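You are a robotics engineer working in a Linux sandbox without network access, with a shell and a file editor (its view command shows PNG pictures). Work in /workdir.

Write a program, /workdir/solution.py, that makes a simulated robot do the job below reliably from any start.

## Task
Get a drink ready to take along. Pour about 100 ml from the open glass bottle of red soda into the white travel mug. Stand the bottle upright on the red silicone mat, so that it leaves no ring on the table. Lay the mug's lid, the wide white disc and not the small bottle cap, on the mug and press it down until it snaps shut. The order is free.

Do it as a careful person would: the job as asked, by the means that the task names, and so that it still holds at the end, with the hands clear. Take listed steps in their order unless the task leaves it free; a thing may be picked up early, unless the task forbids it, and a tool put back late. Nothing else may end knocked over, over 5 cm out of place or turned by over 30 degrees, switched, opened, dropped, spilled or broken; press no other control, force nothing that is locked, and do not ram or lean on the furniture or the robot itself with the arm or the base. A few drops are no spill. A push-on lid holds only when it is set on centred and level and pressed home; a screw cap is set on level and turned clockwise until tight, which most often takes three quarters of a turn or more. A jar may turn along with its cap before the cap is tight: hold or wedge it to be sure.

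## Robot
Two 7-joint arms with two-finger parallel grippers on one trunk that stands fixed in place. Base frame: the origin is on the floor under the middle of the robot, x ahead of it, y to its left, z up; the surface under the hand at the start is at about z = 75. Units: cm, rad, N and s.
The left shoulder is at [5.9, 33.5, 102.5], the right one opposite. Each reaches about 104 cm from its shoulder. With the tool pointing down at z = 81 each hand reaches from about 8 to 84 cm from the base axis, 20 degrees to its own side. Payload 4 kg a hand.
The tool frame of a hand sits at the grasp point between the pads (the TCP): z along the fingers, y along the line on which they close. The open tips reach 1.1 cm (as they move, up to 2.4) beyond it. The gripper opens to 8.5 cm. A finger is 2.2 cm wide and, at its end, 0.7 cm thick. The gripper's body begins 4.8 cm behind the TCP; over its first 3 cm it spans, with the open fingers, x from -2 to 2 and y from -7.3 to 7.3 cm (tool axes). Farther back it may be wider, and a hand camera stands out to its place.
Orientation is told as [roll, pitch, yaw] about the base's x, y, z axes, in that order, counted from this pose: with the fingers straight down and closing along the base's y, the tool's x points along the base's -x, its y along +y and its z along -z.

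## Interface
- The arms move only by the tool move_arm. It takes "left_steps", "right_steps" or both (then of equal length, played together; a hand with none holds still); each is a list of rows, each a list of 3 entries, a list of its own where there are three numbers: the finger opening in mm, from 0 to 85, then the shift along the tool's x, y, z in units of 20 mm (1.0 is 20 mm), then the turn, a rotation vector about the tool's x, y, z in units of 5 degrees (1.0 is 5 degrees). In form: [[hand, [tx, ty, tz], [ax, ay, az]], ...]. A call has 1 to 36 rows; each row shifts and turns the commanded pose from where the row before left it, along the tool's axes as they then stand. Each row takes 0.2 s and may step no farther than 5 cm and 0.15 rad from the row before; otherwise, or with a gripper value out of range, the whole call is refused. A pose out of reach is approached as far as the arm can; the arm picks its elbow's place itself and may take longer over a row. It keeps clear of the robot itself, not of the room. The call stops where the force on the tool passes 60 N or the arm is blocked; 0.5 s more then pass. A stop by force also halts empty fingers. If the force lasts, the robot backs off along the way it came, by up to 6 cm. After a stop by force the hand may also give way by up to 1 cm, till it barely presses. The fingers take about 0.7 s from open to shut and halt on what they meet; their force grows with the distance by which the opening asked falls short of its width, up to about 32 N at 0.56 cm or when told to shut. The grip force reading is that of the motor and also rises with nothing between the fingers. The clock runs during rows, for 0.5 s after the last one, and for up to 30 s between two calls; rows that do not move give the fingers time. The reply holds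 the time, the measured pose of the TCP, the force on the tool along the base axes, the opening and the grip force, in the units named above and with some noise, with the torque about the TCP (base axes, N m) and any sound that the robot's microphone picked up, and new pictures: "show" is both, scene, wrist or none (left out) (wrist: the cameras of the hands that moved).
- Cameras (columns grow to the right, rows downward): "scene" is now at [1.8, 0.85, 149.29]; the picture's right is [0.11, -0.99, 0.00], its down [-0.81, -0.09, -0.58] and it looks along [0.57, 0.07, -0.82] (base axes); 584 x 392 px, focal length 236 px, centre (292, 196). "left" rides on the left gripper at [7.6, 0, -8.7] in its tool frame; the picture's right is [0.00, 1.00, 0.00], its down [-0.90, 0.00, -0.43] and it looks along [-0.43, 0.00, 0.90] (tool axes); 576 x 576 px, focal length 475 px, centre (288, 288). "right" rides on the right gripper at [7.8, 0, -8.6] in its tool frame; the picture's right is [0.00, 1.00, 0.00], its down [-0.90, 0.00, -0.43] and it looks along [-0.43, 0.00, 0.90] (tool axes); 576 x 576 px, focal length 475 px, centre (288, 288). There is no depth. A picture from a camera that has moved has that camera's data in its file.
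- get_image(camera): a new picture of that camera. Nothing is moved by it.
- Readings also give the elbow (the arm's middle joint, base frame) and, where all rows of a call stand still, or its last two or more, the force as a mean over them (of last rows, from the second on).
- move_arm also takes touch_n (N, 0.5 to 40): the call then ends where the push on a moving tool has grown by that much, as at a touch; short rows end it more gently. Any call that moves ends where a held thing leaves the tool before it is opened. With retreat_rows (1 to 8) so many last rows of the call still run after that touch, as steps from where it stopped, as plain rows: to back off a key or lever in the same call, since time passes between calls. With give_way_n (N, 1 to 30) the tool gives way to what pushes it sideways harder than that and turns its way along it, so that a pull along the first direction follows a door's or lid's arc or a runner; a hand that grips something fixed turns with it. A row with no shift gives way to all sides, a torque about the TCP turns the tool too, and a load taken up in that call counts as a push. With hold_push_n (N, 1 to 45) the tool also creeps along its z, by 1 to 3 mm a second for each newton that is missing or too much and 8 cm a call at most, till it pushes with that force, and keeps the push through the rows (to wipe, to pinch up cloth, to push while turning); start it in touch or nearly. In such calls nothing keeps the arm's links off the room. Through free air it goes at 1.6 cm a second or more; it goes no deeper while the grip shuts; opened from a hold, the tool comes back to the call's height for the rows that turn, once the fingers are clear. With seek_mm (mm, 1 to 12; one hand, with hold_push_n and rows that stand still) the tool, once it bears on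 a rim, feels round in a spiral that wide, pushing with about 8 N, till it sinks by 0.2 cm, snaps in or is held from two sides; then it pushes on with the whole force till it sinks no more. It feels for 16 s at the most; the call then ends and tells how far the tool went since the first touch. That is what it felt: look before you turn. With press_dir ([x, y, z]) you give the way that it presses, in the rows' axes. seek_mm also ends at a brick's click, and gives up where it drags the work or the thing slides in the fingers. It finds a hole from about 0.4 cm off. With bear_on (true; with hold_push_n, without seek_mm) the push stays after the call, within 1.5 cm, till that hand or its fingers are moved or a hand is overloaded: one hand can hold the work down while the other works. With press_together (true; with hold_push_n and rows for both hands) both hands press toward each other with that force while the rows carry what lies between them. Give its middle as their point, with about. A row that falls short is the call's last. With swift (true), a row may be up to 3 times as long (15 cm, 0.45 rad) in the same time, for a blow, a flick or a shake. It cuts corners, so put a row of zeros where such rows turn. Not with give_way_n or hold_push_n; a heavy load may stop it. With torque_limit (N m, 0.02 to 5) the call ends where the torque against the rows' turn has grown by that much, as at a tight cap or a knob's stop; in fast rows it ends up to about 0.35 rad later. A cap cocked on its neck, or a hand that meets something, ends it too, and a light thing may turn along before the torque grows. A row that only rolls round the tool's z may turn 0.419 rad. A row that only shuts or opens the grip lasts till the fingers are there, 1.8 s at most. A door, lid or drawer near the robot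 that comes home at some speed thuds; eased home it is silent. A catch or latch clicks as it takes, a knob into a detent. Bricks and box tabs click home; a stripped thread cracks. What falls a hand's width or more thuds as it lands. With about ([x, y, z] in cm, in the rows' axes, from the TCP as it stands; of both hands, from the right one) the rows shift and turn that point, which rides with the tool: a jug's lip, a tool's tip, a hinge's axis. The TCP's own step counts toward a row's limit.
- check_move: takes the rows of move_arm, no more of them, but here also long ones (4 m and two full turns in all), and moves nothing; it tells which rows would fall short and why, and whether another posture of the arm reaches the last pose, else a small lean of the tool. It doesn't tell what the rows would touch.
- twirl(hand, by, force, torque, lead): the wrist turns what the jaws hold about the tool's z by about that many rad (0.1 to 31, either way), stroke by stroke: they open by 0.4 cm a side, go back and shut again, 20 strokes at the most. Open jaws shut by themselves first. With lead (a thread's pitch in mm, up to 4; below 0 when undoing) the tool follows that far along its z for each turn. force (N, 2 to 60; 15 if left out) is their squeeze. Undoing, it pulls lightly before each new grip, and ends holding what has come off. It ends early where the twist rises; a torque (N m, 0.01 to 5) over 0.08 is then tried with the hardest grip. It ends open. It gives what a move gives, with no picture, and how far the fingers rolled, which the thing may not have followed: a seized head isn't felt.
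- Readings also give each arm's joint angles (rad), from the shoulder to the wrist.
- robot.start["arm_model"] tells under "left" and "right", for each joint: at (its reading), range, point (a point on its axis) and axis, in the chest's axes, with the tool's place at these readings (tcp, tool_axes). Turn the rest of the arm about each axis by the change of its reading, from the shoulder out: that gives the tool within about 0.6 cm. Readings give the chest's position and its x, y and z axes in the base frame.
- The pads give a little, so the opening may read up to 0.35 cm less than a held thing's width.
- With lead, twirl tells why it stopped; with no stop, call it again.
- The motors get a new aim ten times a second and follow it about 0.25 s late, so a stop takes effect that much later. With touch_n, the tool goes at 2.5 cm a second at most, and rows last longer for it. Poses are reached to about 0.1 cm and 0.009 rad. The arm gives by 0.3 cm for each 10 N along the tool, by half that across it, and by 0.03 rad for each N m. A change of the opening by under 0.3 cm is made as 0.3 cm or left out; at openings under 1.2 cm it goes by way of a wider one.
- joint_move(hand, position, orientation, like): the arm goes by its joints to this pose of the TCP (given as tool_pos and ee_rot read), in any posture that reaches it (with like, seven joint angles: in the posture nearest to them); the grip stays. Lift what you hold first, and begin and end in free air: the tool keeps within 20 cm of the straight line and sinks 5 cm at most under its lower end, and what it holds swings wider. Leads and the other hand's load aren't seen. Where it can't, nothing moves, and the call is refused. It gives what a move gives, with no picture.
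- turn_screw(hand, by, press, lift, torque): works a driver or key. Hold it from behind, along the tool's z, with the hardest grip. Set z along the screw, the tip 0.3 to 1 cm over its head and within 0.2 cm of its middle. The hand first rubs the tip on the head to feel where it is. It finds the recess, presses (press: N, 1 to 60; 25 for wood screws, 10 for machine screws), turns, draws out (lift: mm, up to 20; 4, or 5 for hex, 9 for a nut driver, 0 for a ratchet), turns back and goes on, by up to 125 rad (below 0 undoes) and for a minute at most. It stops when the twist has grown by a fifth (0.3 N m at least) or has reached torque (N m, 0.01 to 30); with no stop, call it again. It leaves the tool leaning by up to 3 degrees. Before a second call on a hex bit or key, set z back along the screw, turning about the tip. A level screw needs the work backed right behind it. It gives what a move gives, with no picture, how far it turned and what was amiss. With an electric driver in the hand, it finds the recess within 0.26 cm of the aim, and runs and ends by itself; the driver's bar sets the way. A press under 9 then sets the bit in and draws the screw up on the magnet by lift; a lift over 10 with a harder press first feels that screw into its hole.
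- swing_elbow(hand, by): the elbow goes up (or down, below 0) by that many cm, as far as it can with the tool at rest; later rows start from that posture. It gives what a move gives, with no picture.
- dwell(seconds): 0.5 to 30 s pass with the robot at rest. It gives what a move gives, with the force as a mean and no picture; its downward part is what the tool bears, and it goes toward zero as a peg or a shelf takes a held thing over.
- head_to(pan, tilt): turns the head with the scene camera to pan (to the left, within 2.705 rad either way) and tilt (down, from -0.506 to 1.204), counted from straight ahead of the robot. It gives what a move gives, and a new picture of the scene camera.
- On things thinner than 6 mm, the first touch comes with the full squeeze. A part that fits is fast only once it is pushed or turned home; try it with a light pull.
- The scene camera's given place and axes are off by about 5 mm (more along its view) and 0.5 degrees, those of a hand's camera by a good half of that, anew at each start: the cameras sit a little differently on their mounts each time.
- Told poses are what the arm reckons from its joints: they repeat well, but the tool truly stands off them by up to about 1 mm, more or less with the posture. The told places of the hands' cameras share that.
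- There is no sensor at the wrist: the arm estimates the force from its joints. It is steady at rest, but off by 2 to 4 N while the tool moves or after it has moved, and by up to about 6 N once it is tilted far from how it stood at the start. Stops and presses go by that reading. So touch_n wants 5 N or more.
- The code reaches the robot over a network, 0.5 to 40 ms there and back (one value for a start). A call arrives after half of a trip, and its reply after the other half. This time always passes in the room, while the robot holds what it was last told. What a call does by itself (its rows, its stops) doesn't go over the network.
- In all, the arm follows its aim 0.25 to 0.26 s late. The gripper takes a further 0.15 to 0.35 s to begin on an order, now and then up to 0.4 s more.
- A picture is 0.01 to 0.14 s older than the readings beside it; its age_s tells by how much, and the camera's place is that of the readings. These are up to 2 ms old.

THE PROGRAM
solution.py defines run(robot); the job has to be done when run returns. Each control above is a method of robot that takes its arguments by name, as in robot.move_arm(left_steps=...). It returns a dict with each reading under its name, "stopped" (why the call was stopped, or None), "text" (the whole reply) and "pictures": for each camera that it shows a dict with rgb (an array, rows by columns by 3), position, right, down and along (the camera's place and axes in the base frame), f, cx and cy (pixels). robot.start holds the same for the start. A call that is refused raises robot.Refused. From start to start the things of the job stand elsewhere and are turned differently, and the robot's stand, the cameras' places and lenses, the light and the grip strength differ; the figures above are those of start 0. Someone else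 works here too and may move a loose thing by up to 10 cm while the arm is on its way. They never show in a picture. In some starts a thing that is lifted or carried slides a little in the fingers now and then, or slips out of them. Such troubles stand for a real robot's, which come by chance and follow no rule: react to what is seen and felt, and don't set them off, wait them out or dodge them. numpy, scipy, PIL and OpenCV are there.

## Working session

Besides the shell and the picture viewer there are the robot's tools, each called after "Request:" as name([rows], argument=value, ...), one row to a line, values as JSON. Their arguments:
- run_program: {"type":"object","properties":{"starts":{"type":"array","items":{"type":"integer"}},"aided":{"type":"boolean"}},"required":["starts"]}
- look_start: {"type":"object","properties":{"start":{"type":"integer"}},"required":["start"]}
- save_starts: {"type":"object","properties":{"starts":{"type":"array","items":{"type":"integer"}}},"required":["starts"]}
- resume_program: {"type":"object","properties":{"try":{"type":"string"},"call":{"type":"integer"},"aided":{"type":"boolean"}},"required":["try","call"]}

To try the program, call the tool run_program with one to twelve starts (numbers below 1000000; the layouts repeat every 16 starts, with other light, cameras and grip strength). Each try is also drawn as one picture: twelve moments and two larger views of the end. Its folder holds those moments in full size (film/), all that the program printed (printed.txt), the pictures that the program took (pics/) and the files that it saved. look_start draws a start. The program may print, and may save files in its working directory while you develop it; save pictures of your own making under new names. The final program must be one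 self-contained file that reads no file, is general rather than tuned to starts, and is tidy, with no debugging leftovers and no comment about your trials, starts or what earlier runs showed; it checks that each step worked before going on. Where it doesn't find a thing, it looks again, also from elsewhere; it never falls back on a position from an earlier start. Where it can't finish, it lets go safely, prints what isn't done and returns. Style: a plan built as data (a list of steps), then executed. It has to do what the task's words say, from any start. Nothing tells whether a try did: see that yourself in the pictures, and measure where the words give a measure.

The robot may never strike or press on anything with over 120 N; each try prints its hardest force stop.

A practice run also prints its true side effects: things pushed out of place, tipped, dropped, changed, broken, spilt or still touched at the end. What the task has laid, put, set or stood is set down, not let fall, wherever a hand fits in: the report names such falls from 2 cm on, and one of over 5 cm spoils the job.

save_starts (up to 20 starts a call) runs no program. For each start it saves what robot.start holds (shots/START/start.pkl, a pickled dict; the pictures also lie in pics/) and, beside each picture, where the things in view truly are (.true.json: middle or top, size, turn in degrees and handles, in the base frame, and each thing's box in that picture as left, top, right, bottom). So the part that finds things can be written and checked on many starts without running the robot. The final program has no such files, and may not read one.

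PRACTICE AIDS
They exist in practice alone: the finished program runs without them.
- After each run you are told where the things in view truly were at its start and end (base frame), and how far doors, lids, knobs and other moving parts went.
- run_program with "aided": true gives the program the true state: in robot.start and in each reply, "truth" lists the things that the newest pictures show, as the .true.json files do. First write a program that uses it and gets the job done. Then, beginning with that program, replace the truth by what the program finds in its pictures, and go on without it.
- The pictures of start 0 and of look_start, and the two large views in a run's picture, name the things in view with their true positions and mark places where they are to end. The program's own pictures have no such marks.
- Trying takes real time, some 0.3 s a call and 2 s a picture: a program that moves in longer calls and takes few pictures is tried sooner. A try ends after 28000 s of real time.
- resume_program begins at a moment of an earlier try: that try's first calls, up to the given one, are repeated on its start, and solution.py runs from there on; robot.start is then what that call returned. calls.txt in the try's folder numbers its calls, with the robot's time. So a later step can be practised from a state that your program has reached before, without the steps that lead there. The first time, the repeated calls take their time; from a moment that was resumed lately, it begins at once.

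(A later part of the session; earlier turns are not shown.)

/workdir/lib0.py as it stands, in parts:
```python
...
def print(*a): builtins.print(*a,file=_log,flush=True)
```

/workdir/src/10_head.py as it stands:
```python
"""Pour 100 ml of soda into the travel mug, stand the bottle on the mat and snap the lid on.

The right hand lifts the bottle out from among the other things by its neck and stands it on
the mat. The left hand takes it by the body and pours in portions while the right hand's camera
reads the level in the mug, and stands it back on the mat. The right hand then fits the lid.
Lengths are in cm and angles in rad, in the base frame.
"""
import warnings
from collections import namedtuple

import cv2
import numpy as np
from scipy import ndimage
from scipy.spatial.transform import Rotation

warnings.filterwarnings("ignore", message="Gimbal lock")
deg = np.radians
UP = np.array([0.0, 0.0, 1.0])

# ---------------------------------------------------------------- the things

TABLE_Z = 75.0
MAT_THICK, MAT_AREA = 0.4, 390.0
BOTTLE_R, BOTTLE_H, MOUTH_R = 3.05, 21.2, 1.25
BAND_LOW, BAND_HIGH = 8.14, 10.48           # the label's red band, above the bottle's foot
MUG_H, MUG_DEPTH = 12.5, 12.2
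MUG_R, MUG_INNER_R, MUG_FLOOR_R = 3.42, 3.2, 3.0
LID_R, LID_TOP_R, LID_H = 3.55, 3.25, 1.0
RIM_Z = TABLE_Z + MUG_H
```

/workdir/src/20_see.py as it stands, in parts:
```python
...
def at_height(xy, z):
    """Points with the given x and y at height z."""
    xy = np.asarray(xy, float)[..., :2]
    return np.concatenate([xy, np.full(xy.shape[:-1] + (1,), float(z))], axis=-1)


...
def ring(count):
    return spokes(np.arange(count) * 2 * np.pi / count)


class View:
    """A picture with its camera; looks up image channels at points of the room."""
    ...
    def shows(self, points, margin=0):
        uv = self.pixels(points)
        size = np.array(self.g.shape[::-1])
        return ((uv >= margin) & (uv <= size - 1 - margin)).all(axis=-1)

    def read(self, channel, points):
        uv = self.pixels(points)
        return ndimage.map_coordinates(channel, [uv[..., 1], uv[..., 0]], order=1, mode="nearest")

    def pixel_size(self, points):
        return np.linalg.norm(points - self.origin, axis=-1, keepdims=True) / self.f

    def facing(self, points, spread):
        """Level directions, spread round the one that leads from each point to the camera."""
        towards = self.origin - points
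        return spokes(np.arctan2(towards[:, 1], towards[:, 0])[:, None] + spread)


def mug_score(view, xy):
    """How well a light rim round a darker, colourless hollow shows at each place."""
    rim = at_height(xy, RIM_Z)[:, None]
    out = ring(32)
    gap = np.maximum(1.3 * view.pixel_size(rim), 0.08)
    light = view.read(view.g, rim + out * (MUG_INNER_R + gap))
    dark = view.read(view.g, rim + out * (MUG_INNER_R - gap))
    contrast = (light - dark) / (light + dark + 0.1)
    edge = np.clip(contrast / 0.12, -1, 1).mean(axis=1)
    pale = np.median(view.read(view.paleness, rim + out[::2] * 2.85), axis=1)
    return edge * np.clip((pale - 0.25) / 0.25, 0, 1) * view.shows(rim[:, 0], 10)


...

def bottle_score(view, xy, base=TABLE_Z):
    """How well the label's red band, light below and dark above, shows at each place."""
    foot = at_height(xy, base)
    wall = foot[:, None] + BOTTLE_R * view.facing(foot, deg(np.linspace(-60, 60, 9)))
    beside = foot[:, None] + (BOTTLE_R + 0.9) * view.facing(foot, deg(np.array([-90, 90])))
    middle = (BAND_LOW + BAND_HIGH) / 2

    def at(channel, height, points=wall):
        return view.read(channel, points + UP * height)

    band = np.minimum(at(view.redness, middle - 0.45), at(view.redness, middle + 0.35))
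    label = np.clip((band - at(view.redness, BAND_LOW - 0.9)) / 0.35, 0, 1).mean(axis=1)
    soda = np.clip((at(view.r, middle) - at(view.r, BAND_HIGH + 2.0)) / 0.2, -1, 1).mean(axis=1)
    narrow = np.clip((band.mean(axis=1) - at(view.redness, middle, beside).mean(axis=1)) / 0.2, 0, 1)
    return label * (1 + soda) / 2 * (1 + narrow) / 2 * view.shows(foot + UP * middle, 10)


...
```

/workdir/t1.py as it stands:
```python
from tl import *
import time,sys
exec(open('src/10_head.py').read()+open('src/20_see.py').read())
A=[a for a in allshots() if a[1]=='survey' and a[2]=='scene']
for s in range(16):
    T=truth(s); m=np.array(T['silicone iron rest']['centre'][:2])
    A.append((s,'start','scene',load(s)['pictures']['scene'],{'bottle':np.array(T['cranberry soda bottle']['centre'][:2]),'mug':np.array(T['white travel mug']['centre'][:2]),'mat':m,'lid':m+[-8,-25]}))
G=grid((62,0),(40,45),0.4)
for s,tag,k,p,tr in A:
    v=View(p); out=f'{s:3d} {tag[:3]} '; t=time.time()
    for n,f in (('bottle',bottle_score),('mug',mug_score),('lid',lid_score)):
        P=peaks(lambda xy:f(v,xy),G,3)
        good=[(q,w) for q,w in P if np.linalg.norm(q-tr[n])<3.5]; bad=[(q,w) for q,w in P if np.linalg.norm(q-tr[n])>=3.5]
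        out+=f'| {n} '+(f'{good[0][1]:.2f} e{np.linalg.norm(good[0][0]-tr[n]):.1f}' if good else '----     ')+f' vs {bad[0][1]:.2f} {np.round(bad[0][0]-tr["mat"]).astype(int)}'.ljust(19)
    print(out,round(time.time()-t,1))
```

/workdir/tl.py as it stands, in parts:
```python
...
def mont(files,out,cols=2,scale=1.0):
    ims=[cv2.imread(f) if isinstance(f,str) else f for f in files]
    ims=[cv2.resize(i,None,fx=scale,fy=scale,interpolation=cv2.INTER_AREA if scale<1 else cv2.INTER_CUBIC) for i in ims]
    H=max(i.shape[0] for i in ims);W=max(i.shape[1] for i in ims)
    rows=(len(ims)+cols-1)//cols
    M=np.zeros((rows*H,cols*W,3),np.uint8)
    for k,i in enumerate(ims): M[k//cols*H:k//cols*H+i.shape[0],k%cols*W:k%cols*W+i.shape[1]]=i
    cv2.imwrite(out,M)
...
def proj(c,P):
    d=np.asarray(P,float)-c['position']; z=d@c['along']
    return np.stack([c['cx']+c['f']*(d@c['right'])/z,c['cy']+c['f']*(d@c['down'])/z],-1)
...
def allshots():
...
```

View /tmp/a.png

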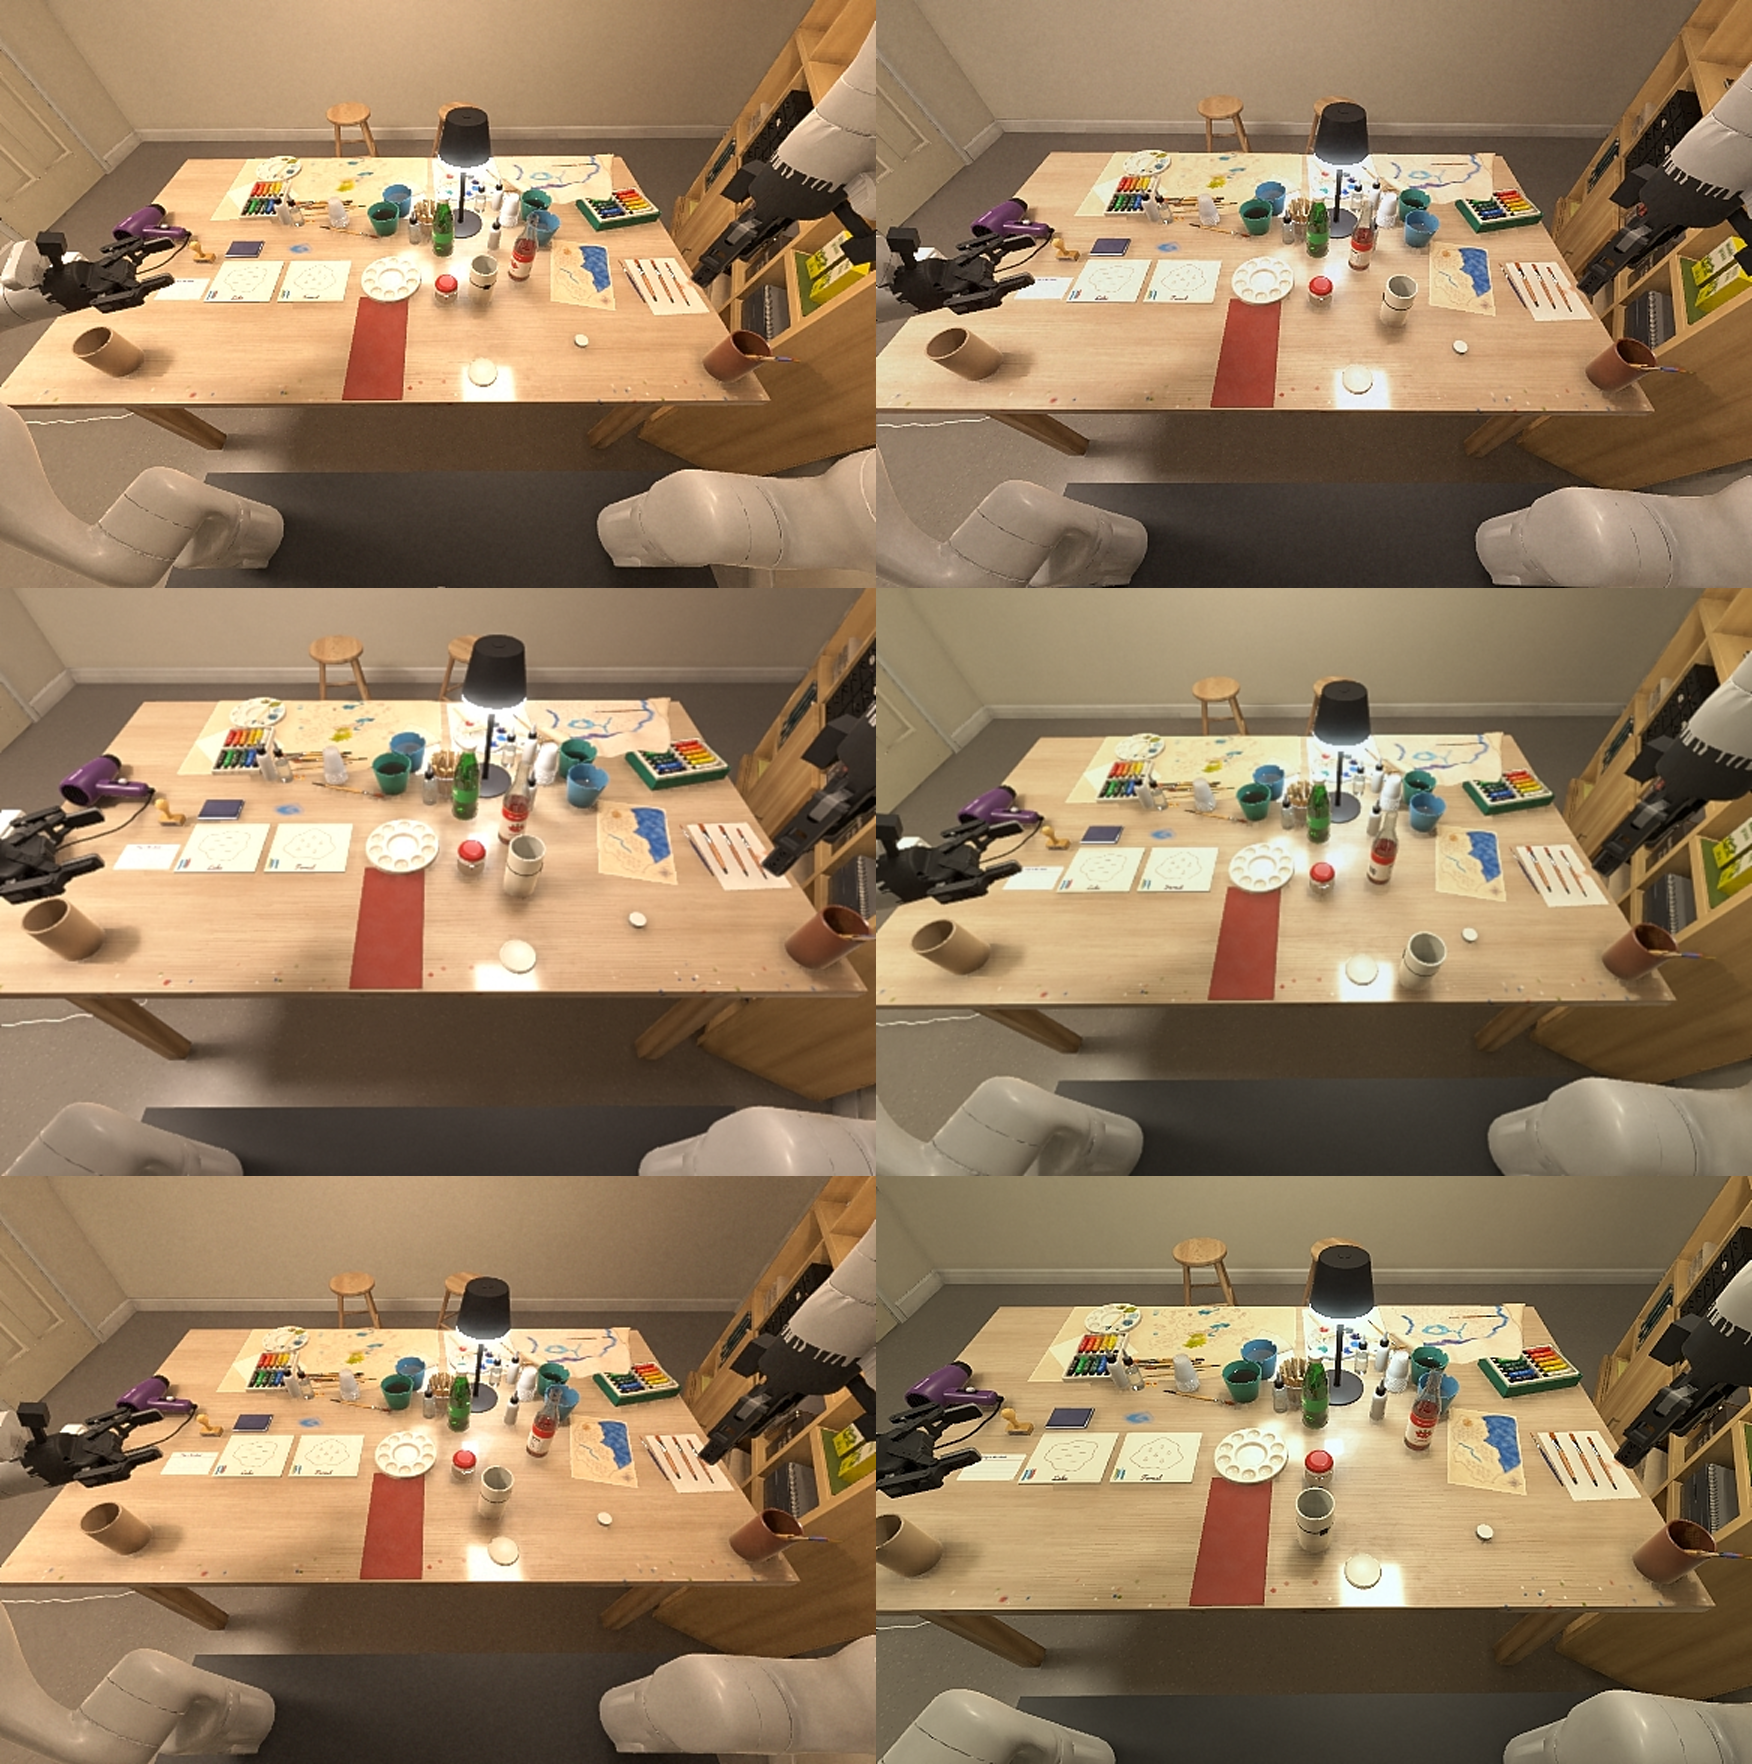

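View /tmp/b.png

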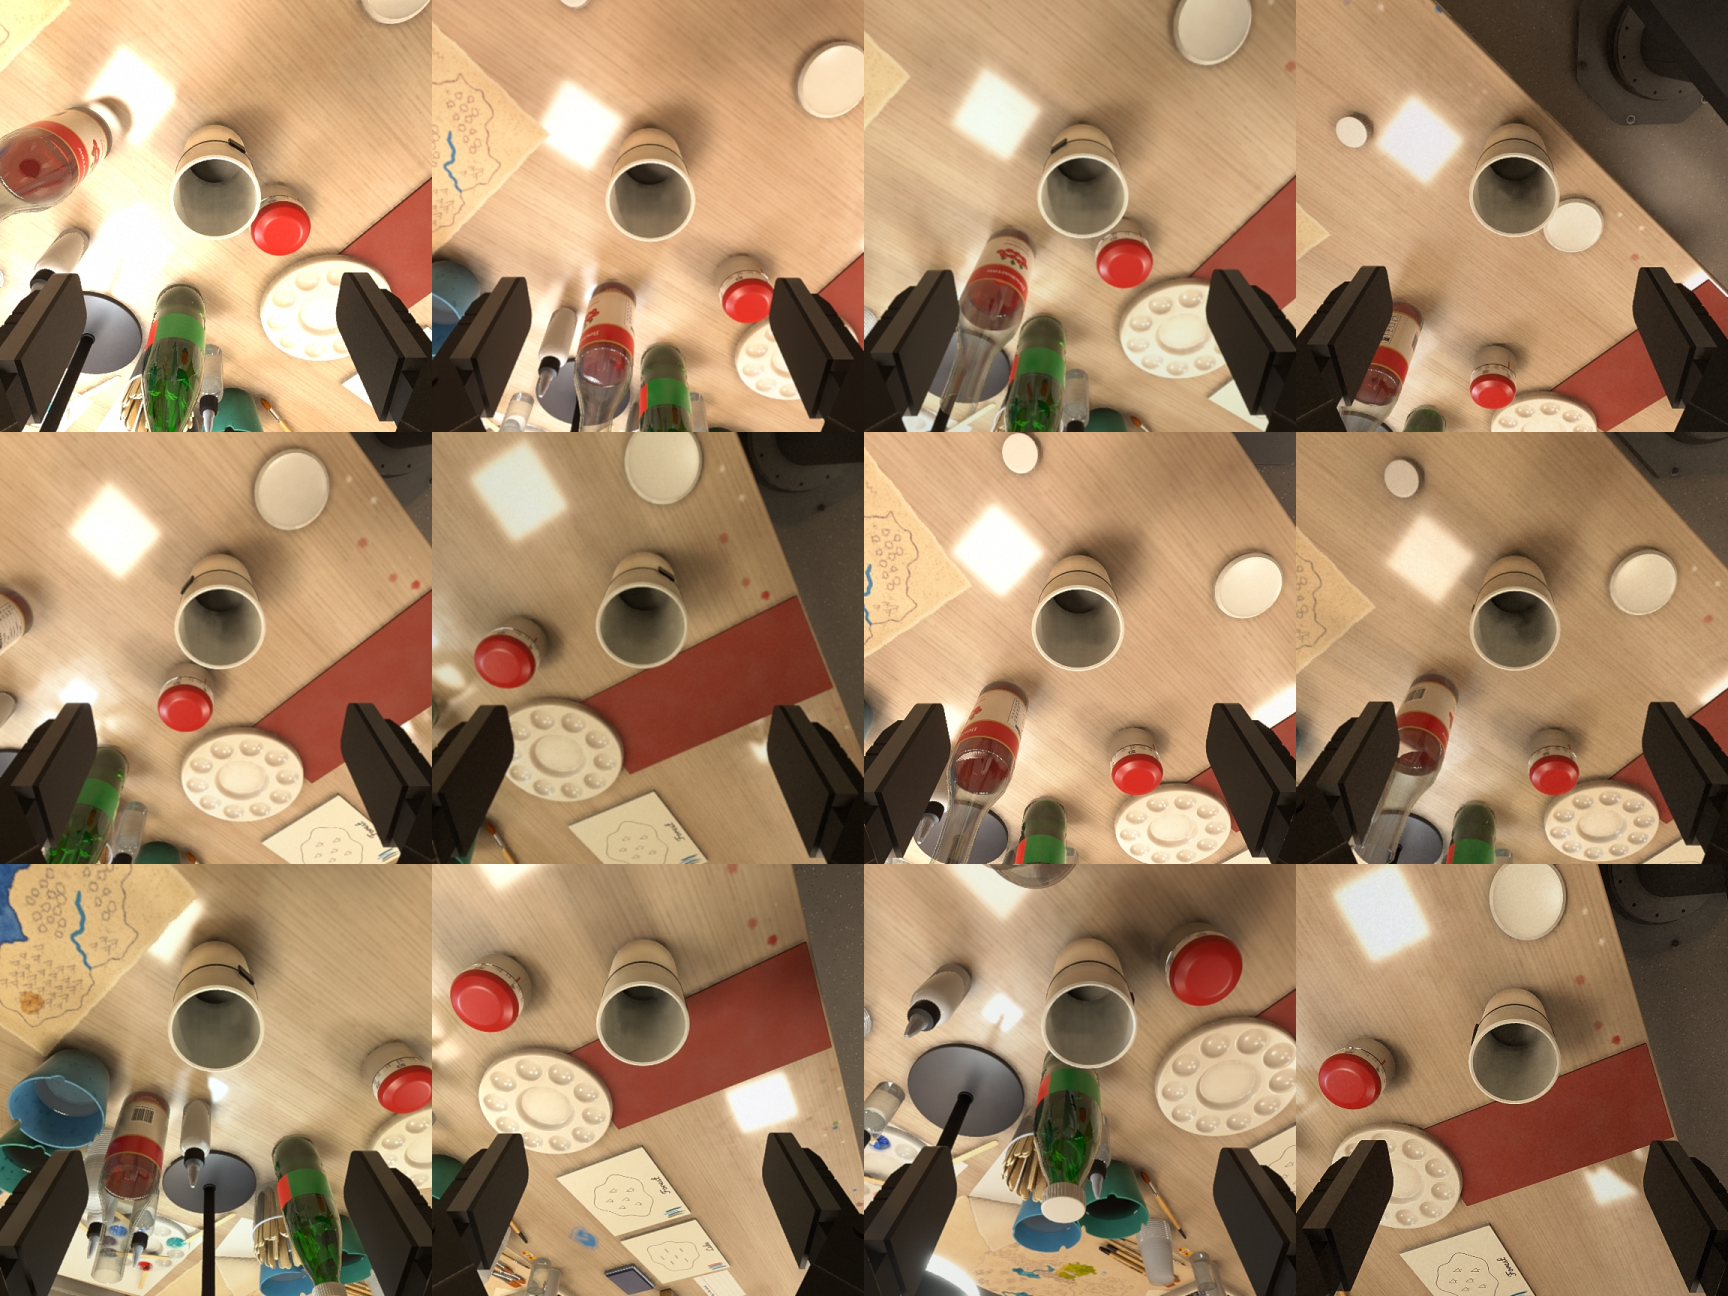

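View /tmp/c.png

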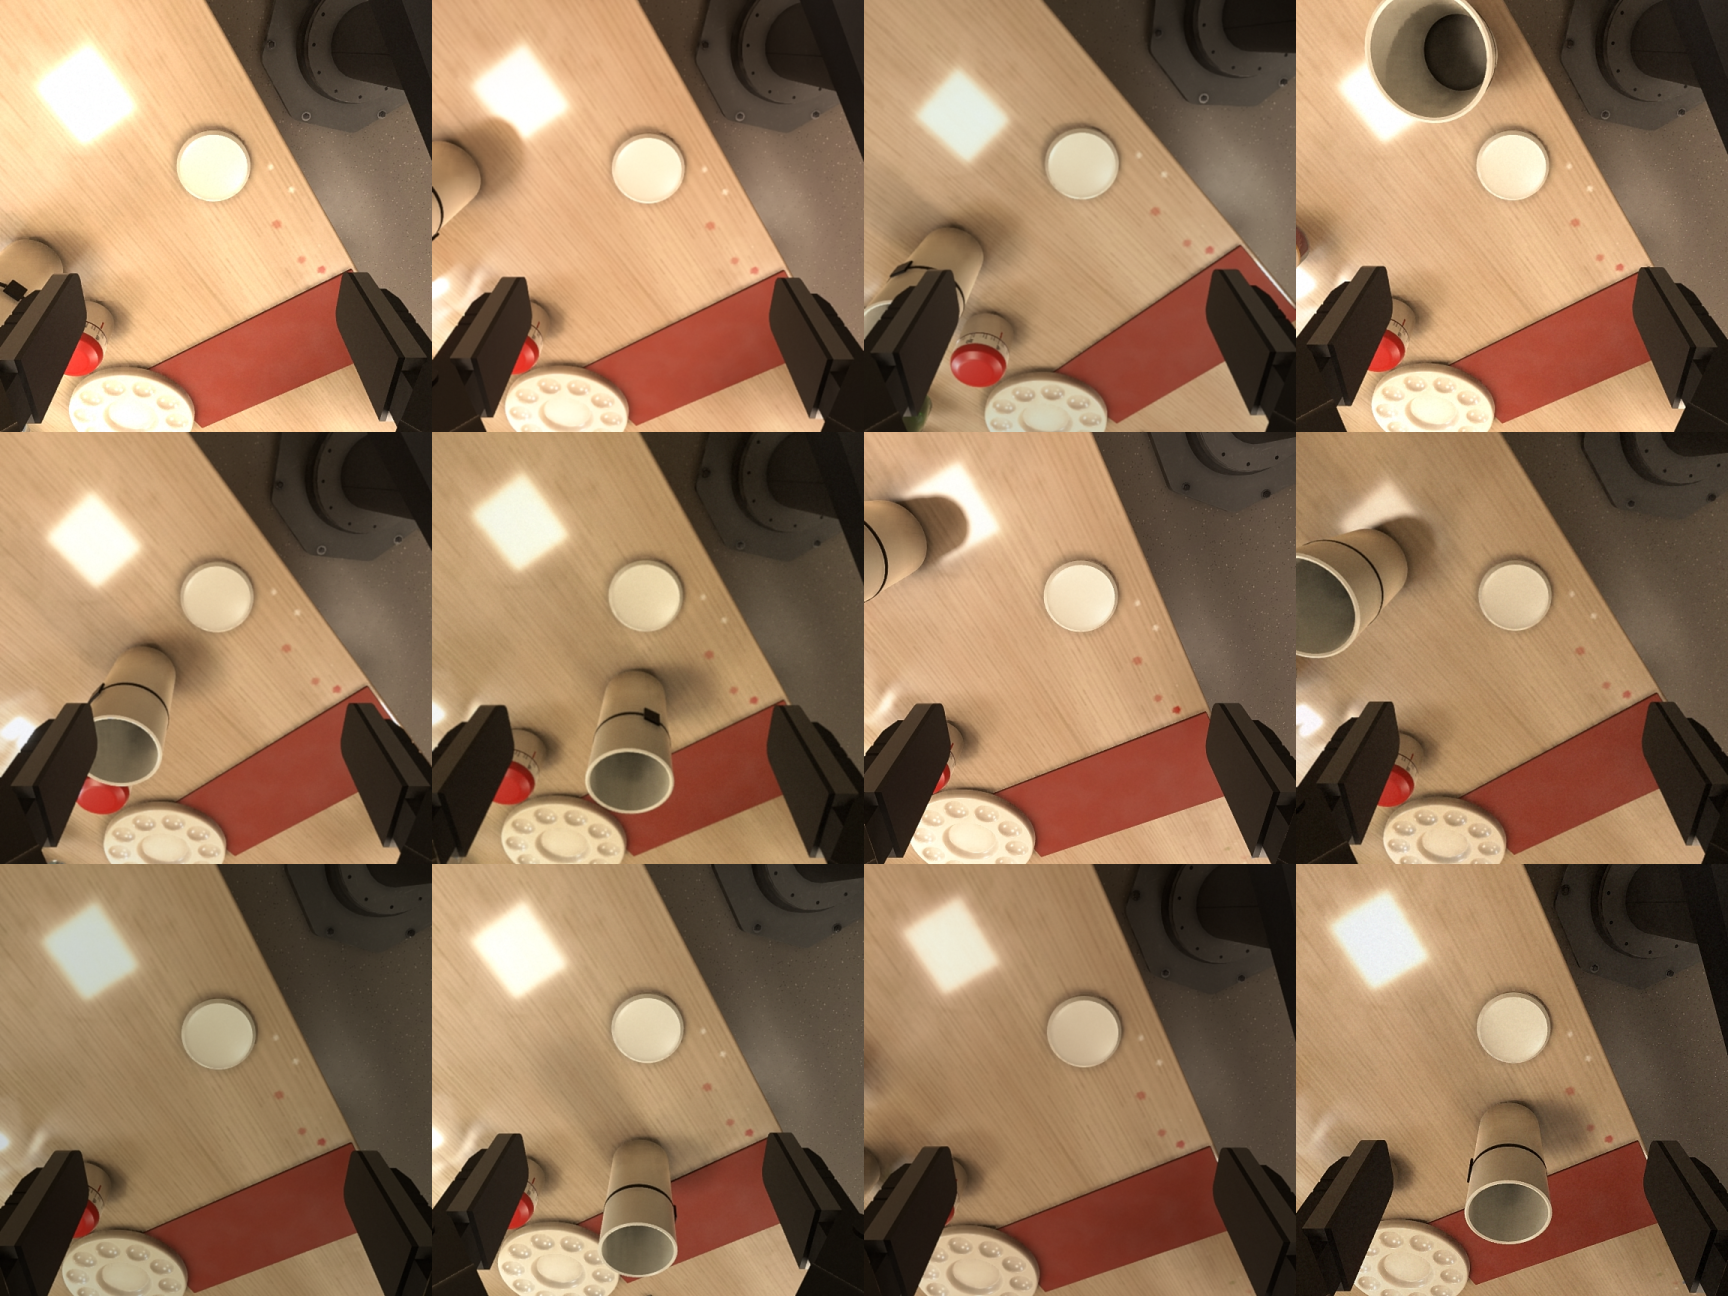

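```bash
cd /workdir && python - <<'E'
import re
s=open('src/20_see.py').read()
a=s.index('def mug_score'); b=s.index('def bottle_score')
new='''def ramp(value, low, high):
    return np.clip((value - low) / (high - low), 0, 1)


def mug_score(view, xy):
    """How well a light rim round a darker, colourless hollow shows at each place."""
    rim = at_height(xy, RIM_Z)[:, None]
    out = ring(32)
    gap = np.maximum(1.3 * view.pixel_size(rim), 0.1)
    light = view.read(view.g, rim + out * (MUG_INNER_R + gap))
    dark = view.read(view.g, rim + out * (MUG_INNER_R - gap))
    contrast = np.clip((light - dark) / (light + dark + 0.1) / 0.15, -1, 1)
    edge = (contrast.mean(axis=1) + np.quantile(contrast, 0.2, axis=1)) / 2
    hollow = rim + np.concatenate([out[::4] * 1.0, out[2::4] * 1.9, out[::2] * 2.7])
    tint = view.read(view.redness, hollow) / (view.read(view.r, hollow) + 0.1)
    grey = ramp(np.quantile(np.abs(tint), 0.55, axis=1), 0.35, 0.2)
    white = ramp(np.median(view.read(view.paleness, rim + out * 3.3), axis=1), 0.3, 0.5)
    shaded = ramp(view.read(view.g, hollow).mean(axis=1) / light.mean(axis=1), 0.95, 0.75)
    return edge * grey * white * shaded * view.shows(rim[:, 0], 10)


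def lid_score(view, xy, base=TABLE_Z):
    """How well a plain pale disc of the lid's size shows at each place."""
    top = at_height(xy, base + LID_H)[:, None]
    out = ring(32)
    gap = np.maximum(1.0 * view.pixel_size(top), 0.1)
    radii = (LID_TOP_R - gap, (LID_TOP_R + LID_R) / 2, LID_R + gap)
    profile = np.array([view.read(view.b, top + out * r) for r in radii])
    step = np.clip(np.ptp(profile, axis=0) / 0.08, 0, 1)
    edge = (step.mean(axis=1) + 2 * np.quantile(step, 0.15, axis=1)) / 3
    face = top + np.concatenate([out[::4] * 1.0, out[2::4] * 1.8, out[::2] * 2.4])
    inside = view.read(view.b, face)
    uneven = np.abs(inside - np.median(inside, axis=1, keepdims=True)).mean(axis=1)
    clutter = np.median(view.read(view.relief, top + np.concatenate([out * 5.0, out * 6.0])), axis=1)
    plain = np.exp(-(uneven / 0.05) ** 2 - (clutter / 0.03) ** 2)
    pale = ramp(np.median(view.read(view.paleness, face), axis=1), 0.4, 0.6)
    light = ramp(np.median(view.read(view.g, face), axis=1), 0.35, 0.6)
    return edge * plain * pale * light * view.shows(top[:, 0], 10)


'''
open('src/20_see.py','w').write(s[:a]+new+s[b:])
E
python t1.py
```

```text
  7 sur | bottle 0.62 e1.4 vs 0.25 [ 43 -52] | mug 0.80 e1.0 vs 0.61 [35  0]   | lid 0.70 e0.8 vs 0.42 [33 27]    1.9
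  8 sur | bottle 0.72 e0.1 vs 0.25 [ 28 -60] | mug 0.75 e0.1 vs 0.68 [35  1]   | lid 0.62 e0.3 vs 0.41 [33 28]    1.7
  9 sur | bottle 0.68 e1.1 vs 0.18 [49  5]   | mug 0.54 e1.1 vs 0.56 [ 21 -16] | lid 0.73 e0.9 vs 0.68 [-12 -20]  1.7
 10 sur | bottle 0.59 e0.5 vs 0.21 [ 29 -60] | mug 0.84 e0.2 vs 0.55 [ 24 -42] | lid 0.61 e0.8 vs 0.42 [32 28]    1.6
 11 sur | bottle 0.73 e0.5 vs 0.21 [ 42 -51] | mug 0.82 e0.9 vs 0.66 [35  1]   | lid 0.57 e0.2 vs 0.42 [-12 -20]  1.7
 12 sur | bottle 0.75 e1.3 vs 0.26 [ 28 -58] | mug 0.89 e0.8 vs 0.49 [35  1]   | lid 0.49 e0.6 vs 0.37 [32 28]    1.6
 13 sur | bottle 0.67 e1.1 vs 0.28 [ 45 -75] | mug 0.51 e0.7 vs 0.54 [ 17 -19] | lid 0.64 e1.0 vs 0.35 [19 -2]    1.7
 14 sur | bottle 0.64 e0.7 vs 0.27 [ 27 -59] | mug 0.64 e0.8 vs 0.70 [ 19 -16] | lid 0.55 e0.4 vs 0.35 [16 15]    1.8
 15 sur | bottle 0.75 e2.1 vs 0.28 [ 28 -62] | mug 0.54 e1.0 vs 0.83 [ 21 -18] | lid 0.57 e0.3 vs 0.35 [ 22 -23]  1.5
 16 sur | bottle 0.68 e0.6 vs 0.27 [ 27 -62] | mug 0.89 e0.4 vs 0.70 [ 19 -18] | lid 0.57 e0.3 vs 0.38 [25 13]    1.6
 20 sur | bottle 0.63 e1.0 vs 0.26 [ 27 -61] | mug 0.69 e1.2 vs 0.63 [ 23 -43] | lid 0.53 e1.3 vs 0.43 [15 13]    1.8
 22 sur | bottle 0.52 e1.2 vs 0.26 [49  5]   | mug 0.64 e0.9 vs 0.55 [ 25 -44] | lid 0.65 e0.8 vs 0.32 [-12 -21]  2.0
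  0 sta | bottle 0.69 e2.4 vs 0.25 [ 25 -60] | mug 0.64 e1.4 vs 0.79 [37 14]   | lid 0.67 e1.4 vs 0.43 [17 -2]    1.9
  1 sta | bottle 0.61 e1.5 vs 0.25 [ 29 -61] | mug 0.84 e1.3 vs 0.65 [47 -8]   | lid 0.62 e0.9 vs 0.32 [17 14]    1.7
  2 sta | bottle 0.71 e0.8 vs 0.30 [ 56 -46] | mug 0.72 e0.6 vs 0.69 [35  7]   | lid 0.67 e0.8 vs 0.63 [-12 -31]  1.6
  3 sta | bottle 0.58 e0.5 vs 0.33 [ 29 -61] | mug 0.97 e0.5 vs 0.84 [ 46 -71] | lid 0.59 e0.6 vs 0.33 [16 15]    1.9
  4 sta | bottle 0.73 e0.4 vs 0.30 [ 55 -46] | mug 0.72 e0.6 vs 0.56 [ 23 -43] | lid 0.66 e1.0 vs 0.54 [-12 -31]  1.9
  5 sta | bottle 0.67 e1.3 vs 0.37 [ 29 -59] | mug 0.71 e1.1 vs 0.85 [35 22]   | lid 0.50 e0.4 vs 0.40 [ 15 -30]  1.8
  6 sta | bottle 0.68 e0.3 vs 0.33 [ 38 -65] | mug 0.76 e0.5 vs 0.58 [48 20]   | lid 0.54 e1.0 vs 0.33 [15 14]    1.9
  7 sta | bottle 0.60 e1.0 vs 0.23 [ 29 -60] | mug 0.94 e1.0 vs 0.94 [39 27]   | lid 0.72 e0.6 vs 0.44 [-11 -30]  2.0
  8 sta | bottle 0.71 e0.8 vs 0.22 [ 29 -60] | mug 0.92 e0.4 vs 0.81 [36 -7]   | lid 0.69 e0.3 vs 0.43 [34 28]    1.7
  9 sta | bottle 0.70 e1.1 vs 0.17 [ 14 -16] | mug ----      vs 0.61 [35  7]   | lid 0.73 e0.9 vs 0.61 [-12 -20]  1.7
 10 sta | bottle 0.64 e0.5 vs 0.24 [ 28 -60] | mug 0.96 e0.2 vs 0.77 [ 52 -13] | lid 0.65 e0.3 vs 0.43 [33 28]    1.7
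 11 sta | bottle 0.76 e0.5 vs 0.26 [ 42 -51] | mug 0.77 e0.5 vs 0.73 [ 45 -12] | lid 0.50 e0.2 vs 0.46 [-11 -19]  1.6
 12 sta | bottle 0.71 e0.9 vs 0.20 [ 27 -59] | mug ----      vs 0.69 [47 -1]   | lid 0.51 e0.6 vs 0.42 [-11 -30]  1.6
 13 sta | bottle 0.74 e1.1 vs 0.36 [ 26 -61] | mug 0.70 e0.7 vs 0.83 [21 -3]   | lid 0.65 e1.0 vs 0.34 [20 15]    1.9
 14 sta | bottle 0.62 e0.7 vs 0.18 [ 26 -59] | mug ----      vs 0.76 [ 19 -17] | lid 0.54 e0.2 vs 0.53 [25 14]    2.0
 15 sta | bottle 0.61 e2.1 vs 0.24 [ 29 -59] | mug ----      vs 0.74 [ 19 -12] | lid 0.61 e0.3 vs 0.33 [ 22 -23]  1.8
```

```bash
cd /workdir && cat > t2.py <<'E'
from tl import *
exec(open('src/10_head.py').read()+open('src/20_see.py').read())
A=[a for a in allshots() if a[1]=='survey' and a[2]=='scene']
ims=[]
for s,tag,k,p,tr in A:
    u,v=proj(p,np.r_[tr['mug'],82]).astype(int)
    ims.append(cv2.resize(p['rgb'][v-30:v+30,u-25:u+25,::-1],None,fx=6,fy=6,interpolation=cv2.INTER_CUBIC))
mont(ims,'/tmp/a.png',6)
for s,tag,k,p,tr in allshots():
    if tag=='lid' and s in (12,16,22):
        v=View(p); f=at_height(tr['mug'][None],75)
        hs=np.arange(0.5,12,0.25)
        for r in (3.2,):
            w=f[:,None]+r*v.facing(f,deg(np.array([-20,0,20.])))
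            print(s,[ (float(h),round(float(v.read(v.g,w+UP*h).mean()),2)) for h in hs])
E
python t2.py
```

```text
12 [(0.5, 0.4), (0.75, 0.43), (1.0, 0.45), (1.25, 0.47), (1.5, 0.49), (1.75, 0.51), (2.0, 0.53), (2.25, 0.54), (2.5, 0.54), (2.75, 0.55), (3.0, 0.56), (3.25, 0.57), (3.5, 0.58), (3.75, 0.59), (4.0, 0.59), (4.25, 0.59), (4.5, 0.58), (4.75, 0.58), (5.0, 0.59), (5.25, 0.58), (5.5, 0.57), (5.75, 0.56), (6.0, 0.57), (6.25, 0.57), (6.5, 0.55), (6.75, 0.5), (7.0, 0.42), (7.25, 0.37), (7.5, 0.21), (7.75, 0.19), (8.0, 0.34), (8.25, 0.37), (8.5, 0.4), (8.75, 0.48), (9.0, 0.5), (9.25, 0.52), (9.5, 0.53), (9.75, 0.53), (10.0, 0.53), (10.25, 0.52), (10.5, 0.53), (10.75, 0.53), (11.0, 0.53), (11.25, 0.53), (11.5, 0.53), (11.75, 0.53)]
16 [(0.5, 0.4), (0.75, 0.42), (1.0, 0.44), (1.25, 0.45), (1.5, 0.46), (1.75, 0.49), (2.0, 0.49), (2.25, 0.51), (2.5, 0.52), (2.75, 0.52), (3.0, 0.53), (3.25, 0.54), (3.5, 0.54), (3.75, 0.54), (4.0, 0.55), (4.25, 0.55), (4.5, 0.55), (4.75, 0.55), (5.0, 0.54), (5.25, 0.55), (5.5, 0.54), (5.75, 0.54), (6.0, 0.53), (6.25, 0.53), (6.5, 0.53), (6.75, 0.53), (7.0, 0.34), (7.25, 0.07), (7.5, 0.39), (7.75, 0.48), (8.0, 0.5), (8.25, 0.51), (8.5, 0.51), (8.75, 0.52), (9.0, 0.52), (9.25, 0.51), (9.5, 0.52), (9.75, 0.51), (10.0, 0.52), (10.25, 0.52), (10.5, 0.52), (10.75, 0.52), (11.0, 0.52), (11.25, 0.52), (11.5, 0.52), (11.75, 0.86)]
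22 [(0.5, 0.44), (0.75, 0.45), (1.0, 0.47), (1.25, 0.48), (1.5, 0.5), (1.75, 0.52), (2.0, 0.53), (2.25, 0.55), (2.5, 0.56), (2.75, 0.56), (3.0, 0.56), (3.25, 0.56), (3.5, 0.58), (3.75, 0.58), (4.0, 0.58), (4.25, 0.59), (4.5, 0.59), (4.75, 0.57), (5.0, 0.57), (5.25, 0.57), (5.5, 0.56), (5.75, 0.57), (6.0, 0.56), (6.25, 0.56), (6.5, 0.55), (6.75, 0.55), (7.0, 0.54), (7.25, 0.54), (7.5, 0.36), (7.75, 0.09), (8.0, 0.36), (8.25, 0.53), (8.5, 0.53), (8.75, 0.54), (9.0, 0.53), (9.25, 0.53), (9.5, 0.53), (9.75, 0.54), (10.0, 0.54), (10.25, 0.54), (10.5, 0.54), (10.75, 0.54), (11.0, 0.54), (11.25, 0.54), (11.5, 0.55), (11.75, 0.55)]
```

View /tmp/a.png

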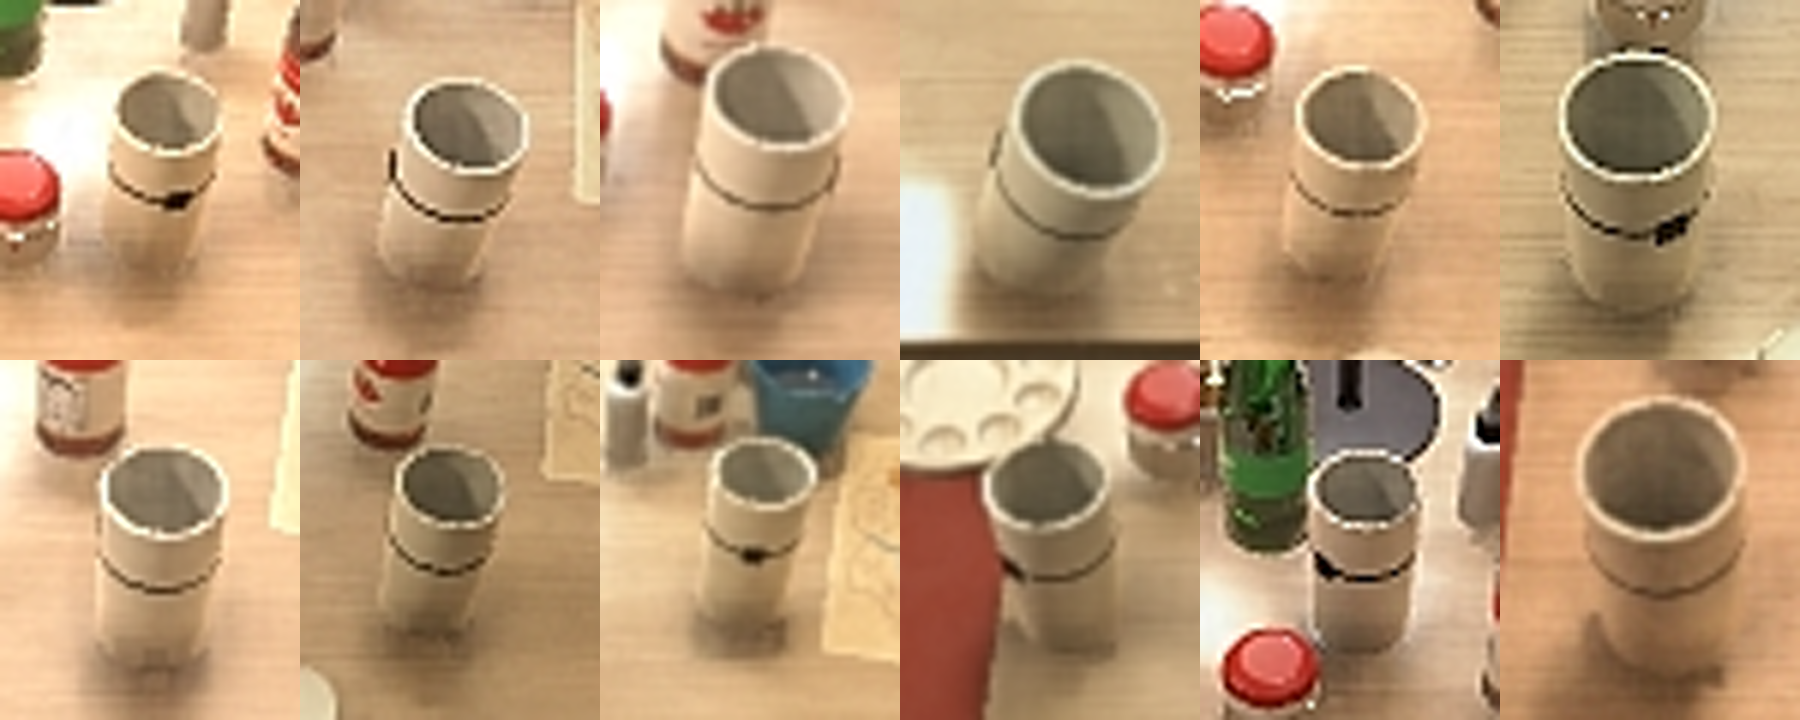

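```bash
cd /workdir && python - <<'E'
s=open('src/20_see.py').read()
a=s.index('def mug_score'); b=s.index('def lid_score')
new='''def rim_score(view, xy):
    """How well the mug's light rim, round a darker and smooth hollow, shows at each place."""
    rim = at_height(xy, RIM_Z)[:, None]
    out = ring(32)
    gap = np.maximum(1.2 * view.pixel_size(rim), 0.1)
    light = view.read(view.g, rim + out * (MUG_INNER_R + gap / 1.5))
    dark = view.read(view.g, rim + out * (MUG_INNER_R - gap * 1.5))
    edge = np.clip((light - dark) / (light + dark + 0.1) / 0.15, -1, 1).mean(axis=1)
    hollow = rim + np.concatenate([out[::4] * 0.8, out[2::4] * 1.5, out[::2] * 2.1])
    smooth = ramp(np.median(view.read(view.relief, hollow), axis=1), 0.07, 0.025)
    white = ramp(np.median(view.read(view.paleness, rim + out * 3.3), axis=1), 0.3, 0.5)
    return edge * smooth * white * view.shows(rim[:, 0], 10)


def mug_score(view, xy):
    """As rim_score, for a view from the side that also shows the plain wall and its black ring."""
    foot = at_height(xy, TABLE_Z)
    wall = foot[:, None] + MUG_R * view.facing(foot, deg(np.linspace(-45, 45, 7)))
    plain = np.array([view.read(view.g, wall + UP * h) for h in (4.5, 5.5, 9.5, 10.5)])
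    line = np.min([view.read(view.g, wall + UP * (MUG_RING_H + h)) for h in (-0.4, 0, 0.4)], axis=0)
    tone = plain.mean(axis=0) + 0.05
    ringed = ramp(np.median(1 - line / tone, axis=1), 0.0, 0.25)
    even = ramp(np.median(plain.std(axis=0) / tone, axis=1), 0.2, 0.06)
    return rim_score(view, xy) * (0.4 + 0.6 * ringed) * (0.3 + 0.7 * even)


'''
open('src/20_see.py','w').write(s[:a]+new+s[b:])
s=open('src/10_head.py').read().replace("MUG_H, MUG_DEPTH = 12.5, 12.2","MUG_H, MUG_DEPTH, MUG_RING_H = 12.5, 12.2, 7.5")
open('src/10_head.py','w').write(s)
E
python t1.py | cut -c1-8,44-
```

```text
  7 sur ] | mug 0.90 e1.0 vs 0.60 [ 19 -37] | lid 0.70 e0.8 vs 0.42 [33 27]    1.9
  8 sur ] | mug 0.94 e0.1 vs 0.50 [ 23 -28] | lid 0.62 e0.3 vs 0.41 [33 28]    1.7
  9 sur   | mug 0.84 e1.1 vs 0.56 [ 20 -26] | lid 0.73 e0.9 vs 0.68 [-12 -20]  1.8
 10 sur ] | mug 0.91 e0.5 vs 0.71 [ 14 -30] | lid 0.61 e0.8 vs 0.42 [32 28]    2.0
 11 sur ] | mug 0.95 e0.9 vs 0.70 [ 19 -36] | lid 0.57 e0.2 vs 0.42 [-12 -20]  1.7
 12 sur ] | mug 1.00 e0.8 vs 0.44 [ 20 -38] | lid 0.49 e0.6 vs 0.37 [32 28]    1.6
 13 sur ] | mug 0.89 e0.8 vs 0.62 [ 16 -33] | lid 0.64 e1.0 vs 0.35 [19 -2]    1.7
 14 sur ] | mug 0.92 e0.8 vs 0.49 [ 14 -32] | lid 0.55 e0.4 vs 0.35 [16 15]    1.7
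 15 sur ] | mug 0.60 e1.0 vs 0.43 [ 25 -44] | lid 0.57 e0.3 vs 0.35 [ 22 -23]  1.6
 16 sur ] | mug 1.00 e0.4 vs 0.46 [ 32 -44] | lid 0.57 e0.3 vs 0.38 [25 13]    1.8
 20 sur ] | mug 0.97 e0.9 vs 0.66 [ 13 -33] | lid 0.53 e1.3 vs 0.43 [15 13]    1.9
 22 sur   | mug 0.95 e0.6 vs 0.76 [ 22 -30] | lid 0.65 e0.8 vs 0.32 [-12 -21]  1.8
  0 sta ] | mug 0.85 e1.0 vs 0.41 [26 14]   | lid 0.67 e1.4 vs 0.43 [17 -2]    1.8
  1 sta ] | mug 0.98 e1.3 vs 0.72 [ 46 -10] | lid 0.62 e0.9 vs 0.32 [17 14]    1.8
  2 sta ] | mug 0.98 e0.6 vs 0.57 [34  7]   | lid 0.67 e0.8 vs 0.63 [-12 -31]  1.7
  3 sta ] | mug 0.97 e0.5 vs 0.54 [ 35 -50] | lid 0.59 e0.6 vs 0.33 [16 15]    1.9
  4 sta ] | mug 0.91 e0.6 vs 0.71 [ 13 -33] | lid 0.66 e1.0 vs 0.54 [-12 -31]  1.8
  5 sta ] | mug 0.94 e1.0 vs 0.51 [33 13]   | lid 0.50 e0.4 vs 0.40 [ 15 -30]  1.8
  6 sta ] | mug 0.95 e0.5 vs 0.62 [ 21 -29] | lid 0.54 e1.0 vs 0.33 [15 14]    1.7
  7 sta ] | mug 0.91 e1.0 vs 0.51 [38 18]   | lid 0.72 e0.6 vs 0.44 [-11 -30]  1.7
  8 sta ] | mug 0.97 e0.4 vs 0.57 [ 23 -27] | lid 0.69 e0.3 vs 0.43 [34 28]    1.8
  9 sta ] | mug 0.84 e1.1 vs 0.48 [ 20 -26] | lid 0.73 e0.9 vs 0.61 [-12 -20]  1.8
 10 sta ] | mug 0.86 e0.2 vs 0.71 [ 14 -30] | lid 0.65 e0.3 vs 0.43 [33 28]    1.7
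 11 sta ] | mug 0.92 e0.9 vs 0.66 [ 32 -51] | lid 0.50 e0.2 vs 0.46 [-11 -19]  1.7
 12 sta ] | mug 0.92 e0.8 vs 0.52 [47 17]   | lid 0.51 e0.6 vs 0.42 [-11 -30]  1.6
 13 sta ] | mug 0.92 e0.7 vs 0.54 [ 38 -55] | lid 0.65 e1.0 vs 0.34 [20 15]    1.6
 14 sta ] | mug 0.77 e0.6 vs 0.52 [ 14 -33] | lid 0.54 e0.2 vs 0.53 [25 14]    1.9
 15 sta ] | mug 0.74 e1.0 vs 0.58 [26  5]   | lid 0.61 e0.3 vs 0.33 [ 22 -23]  1.9
```

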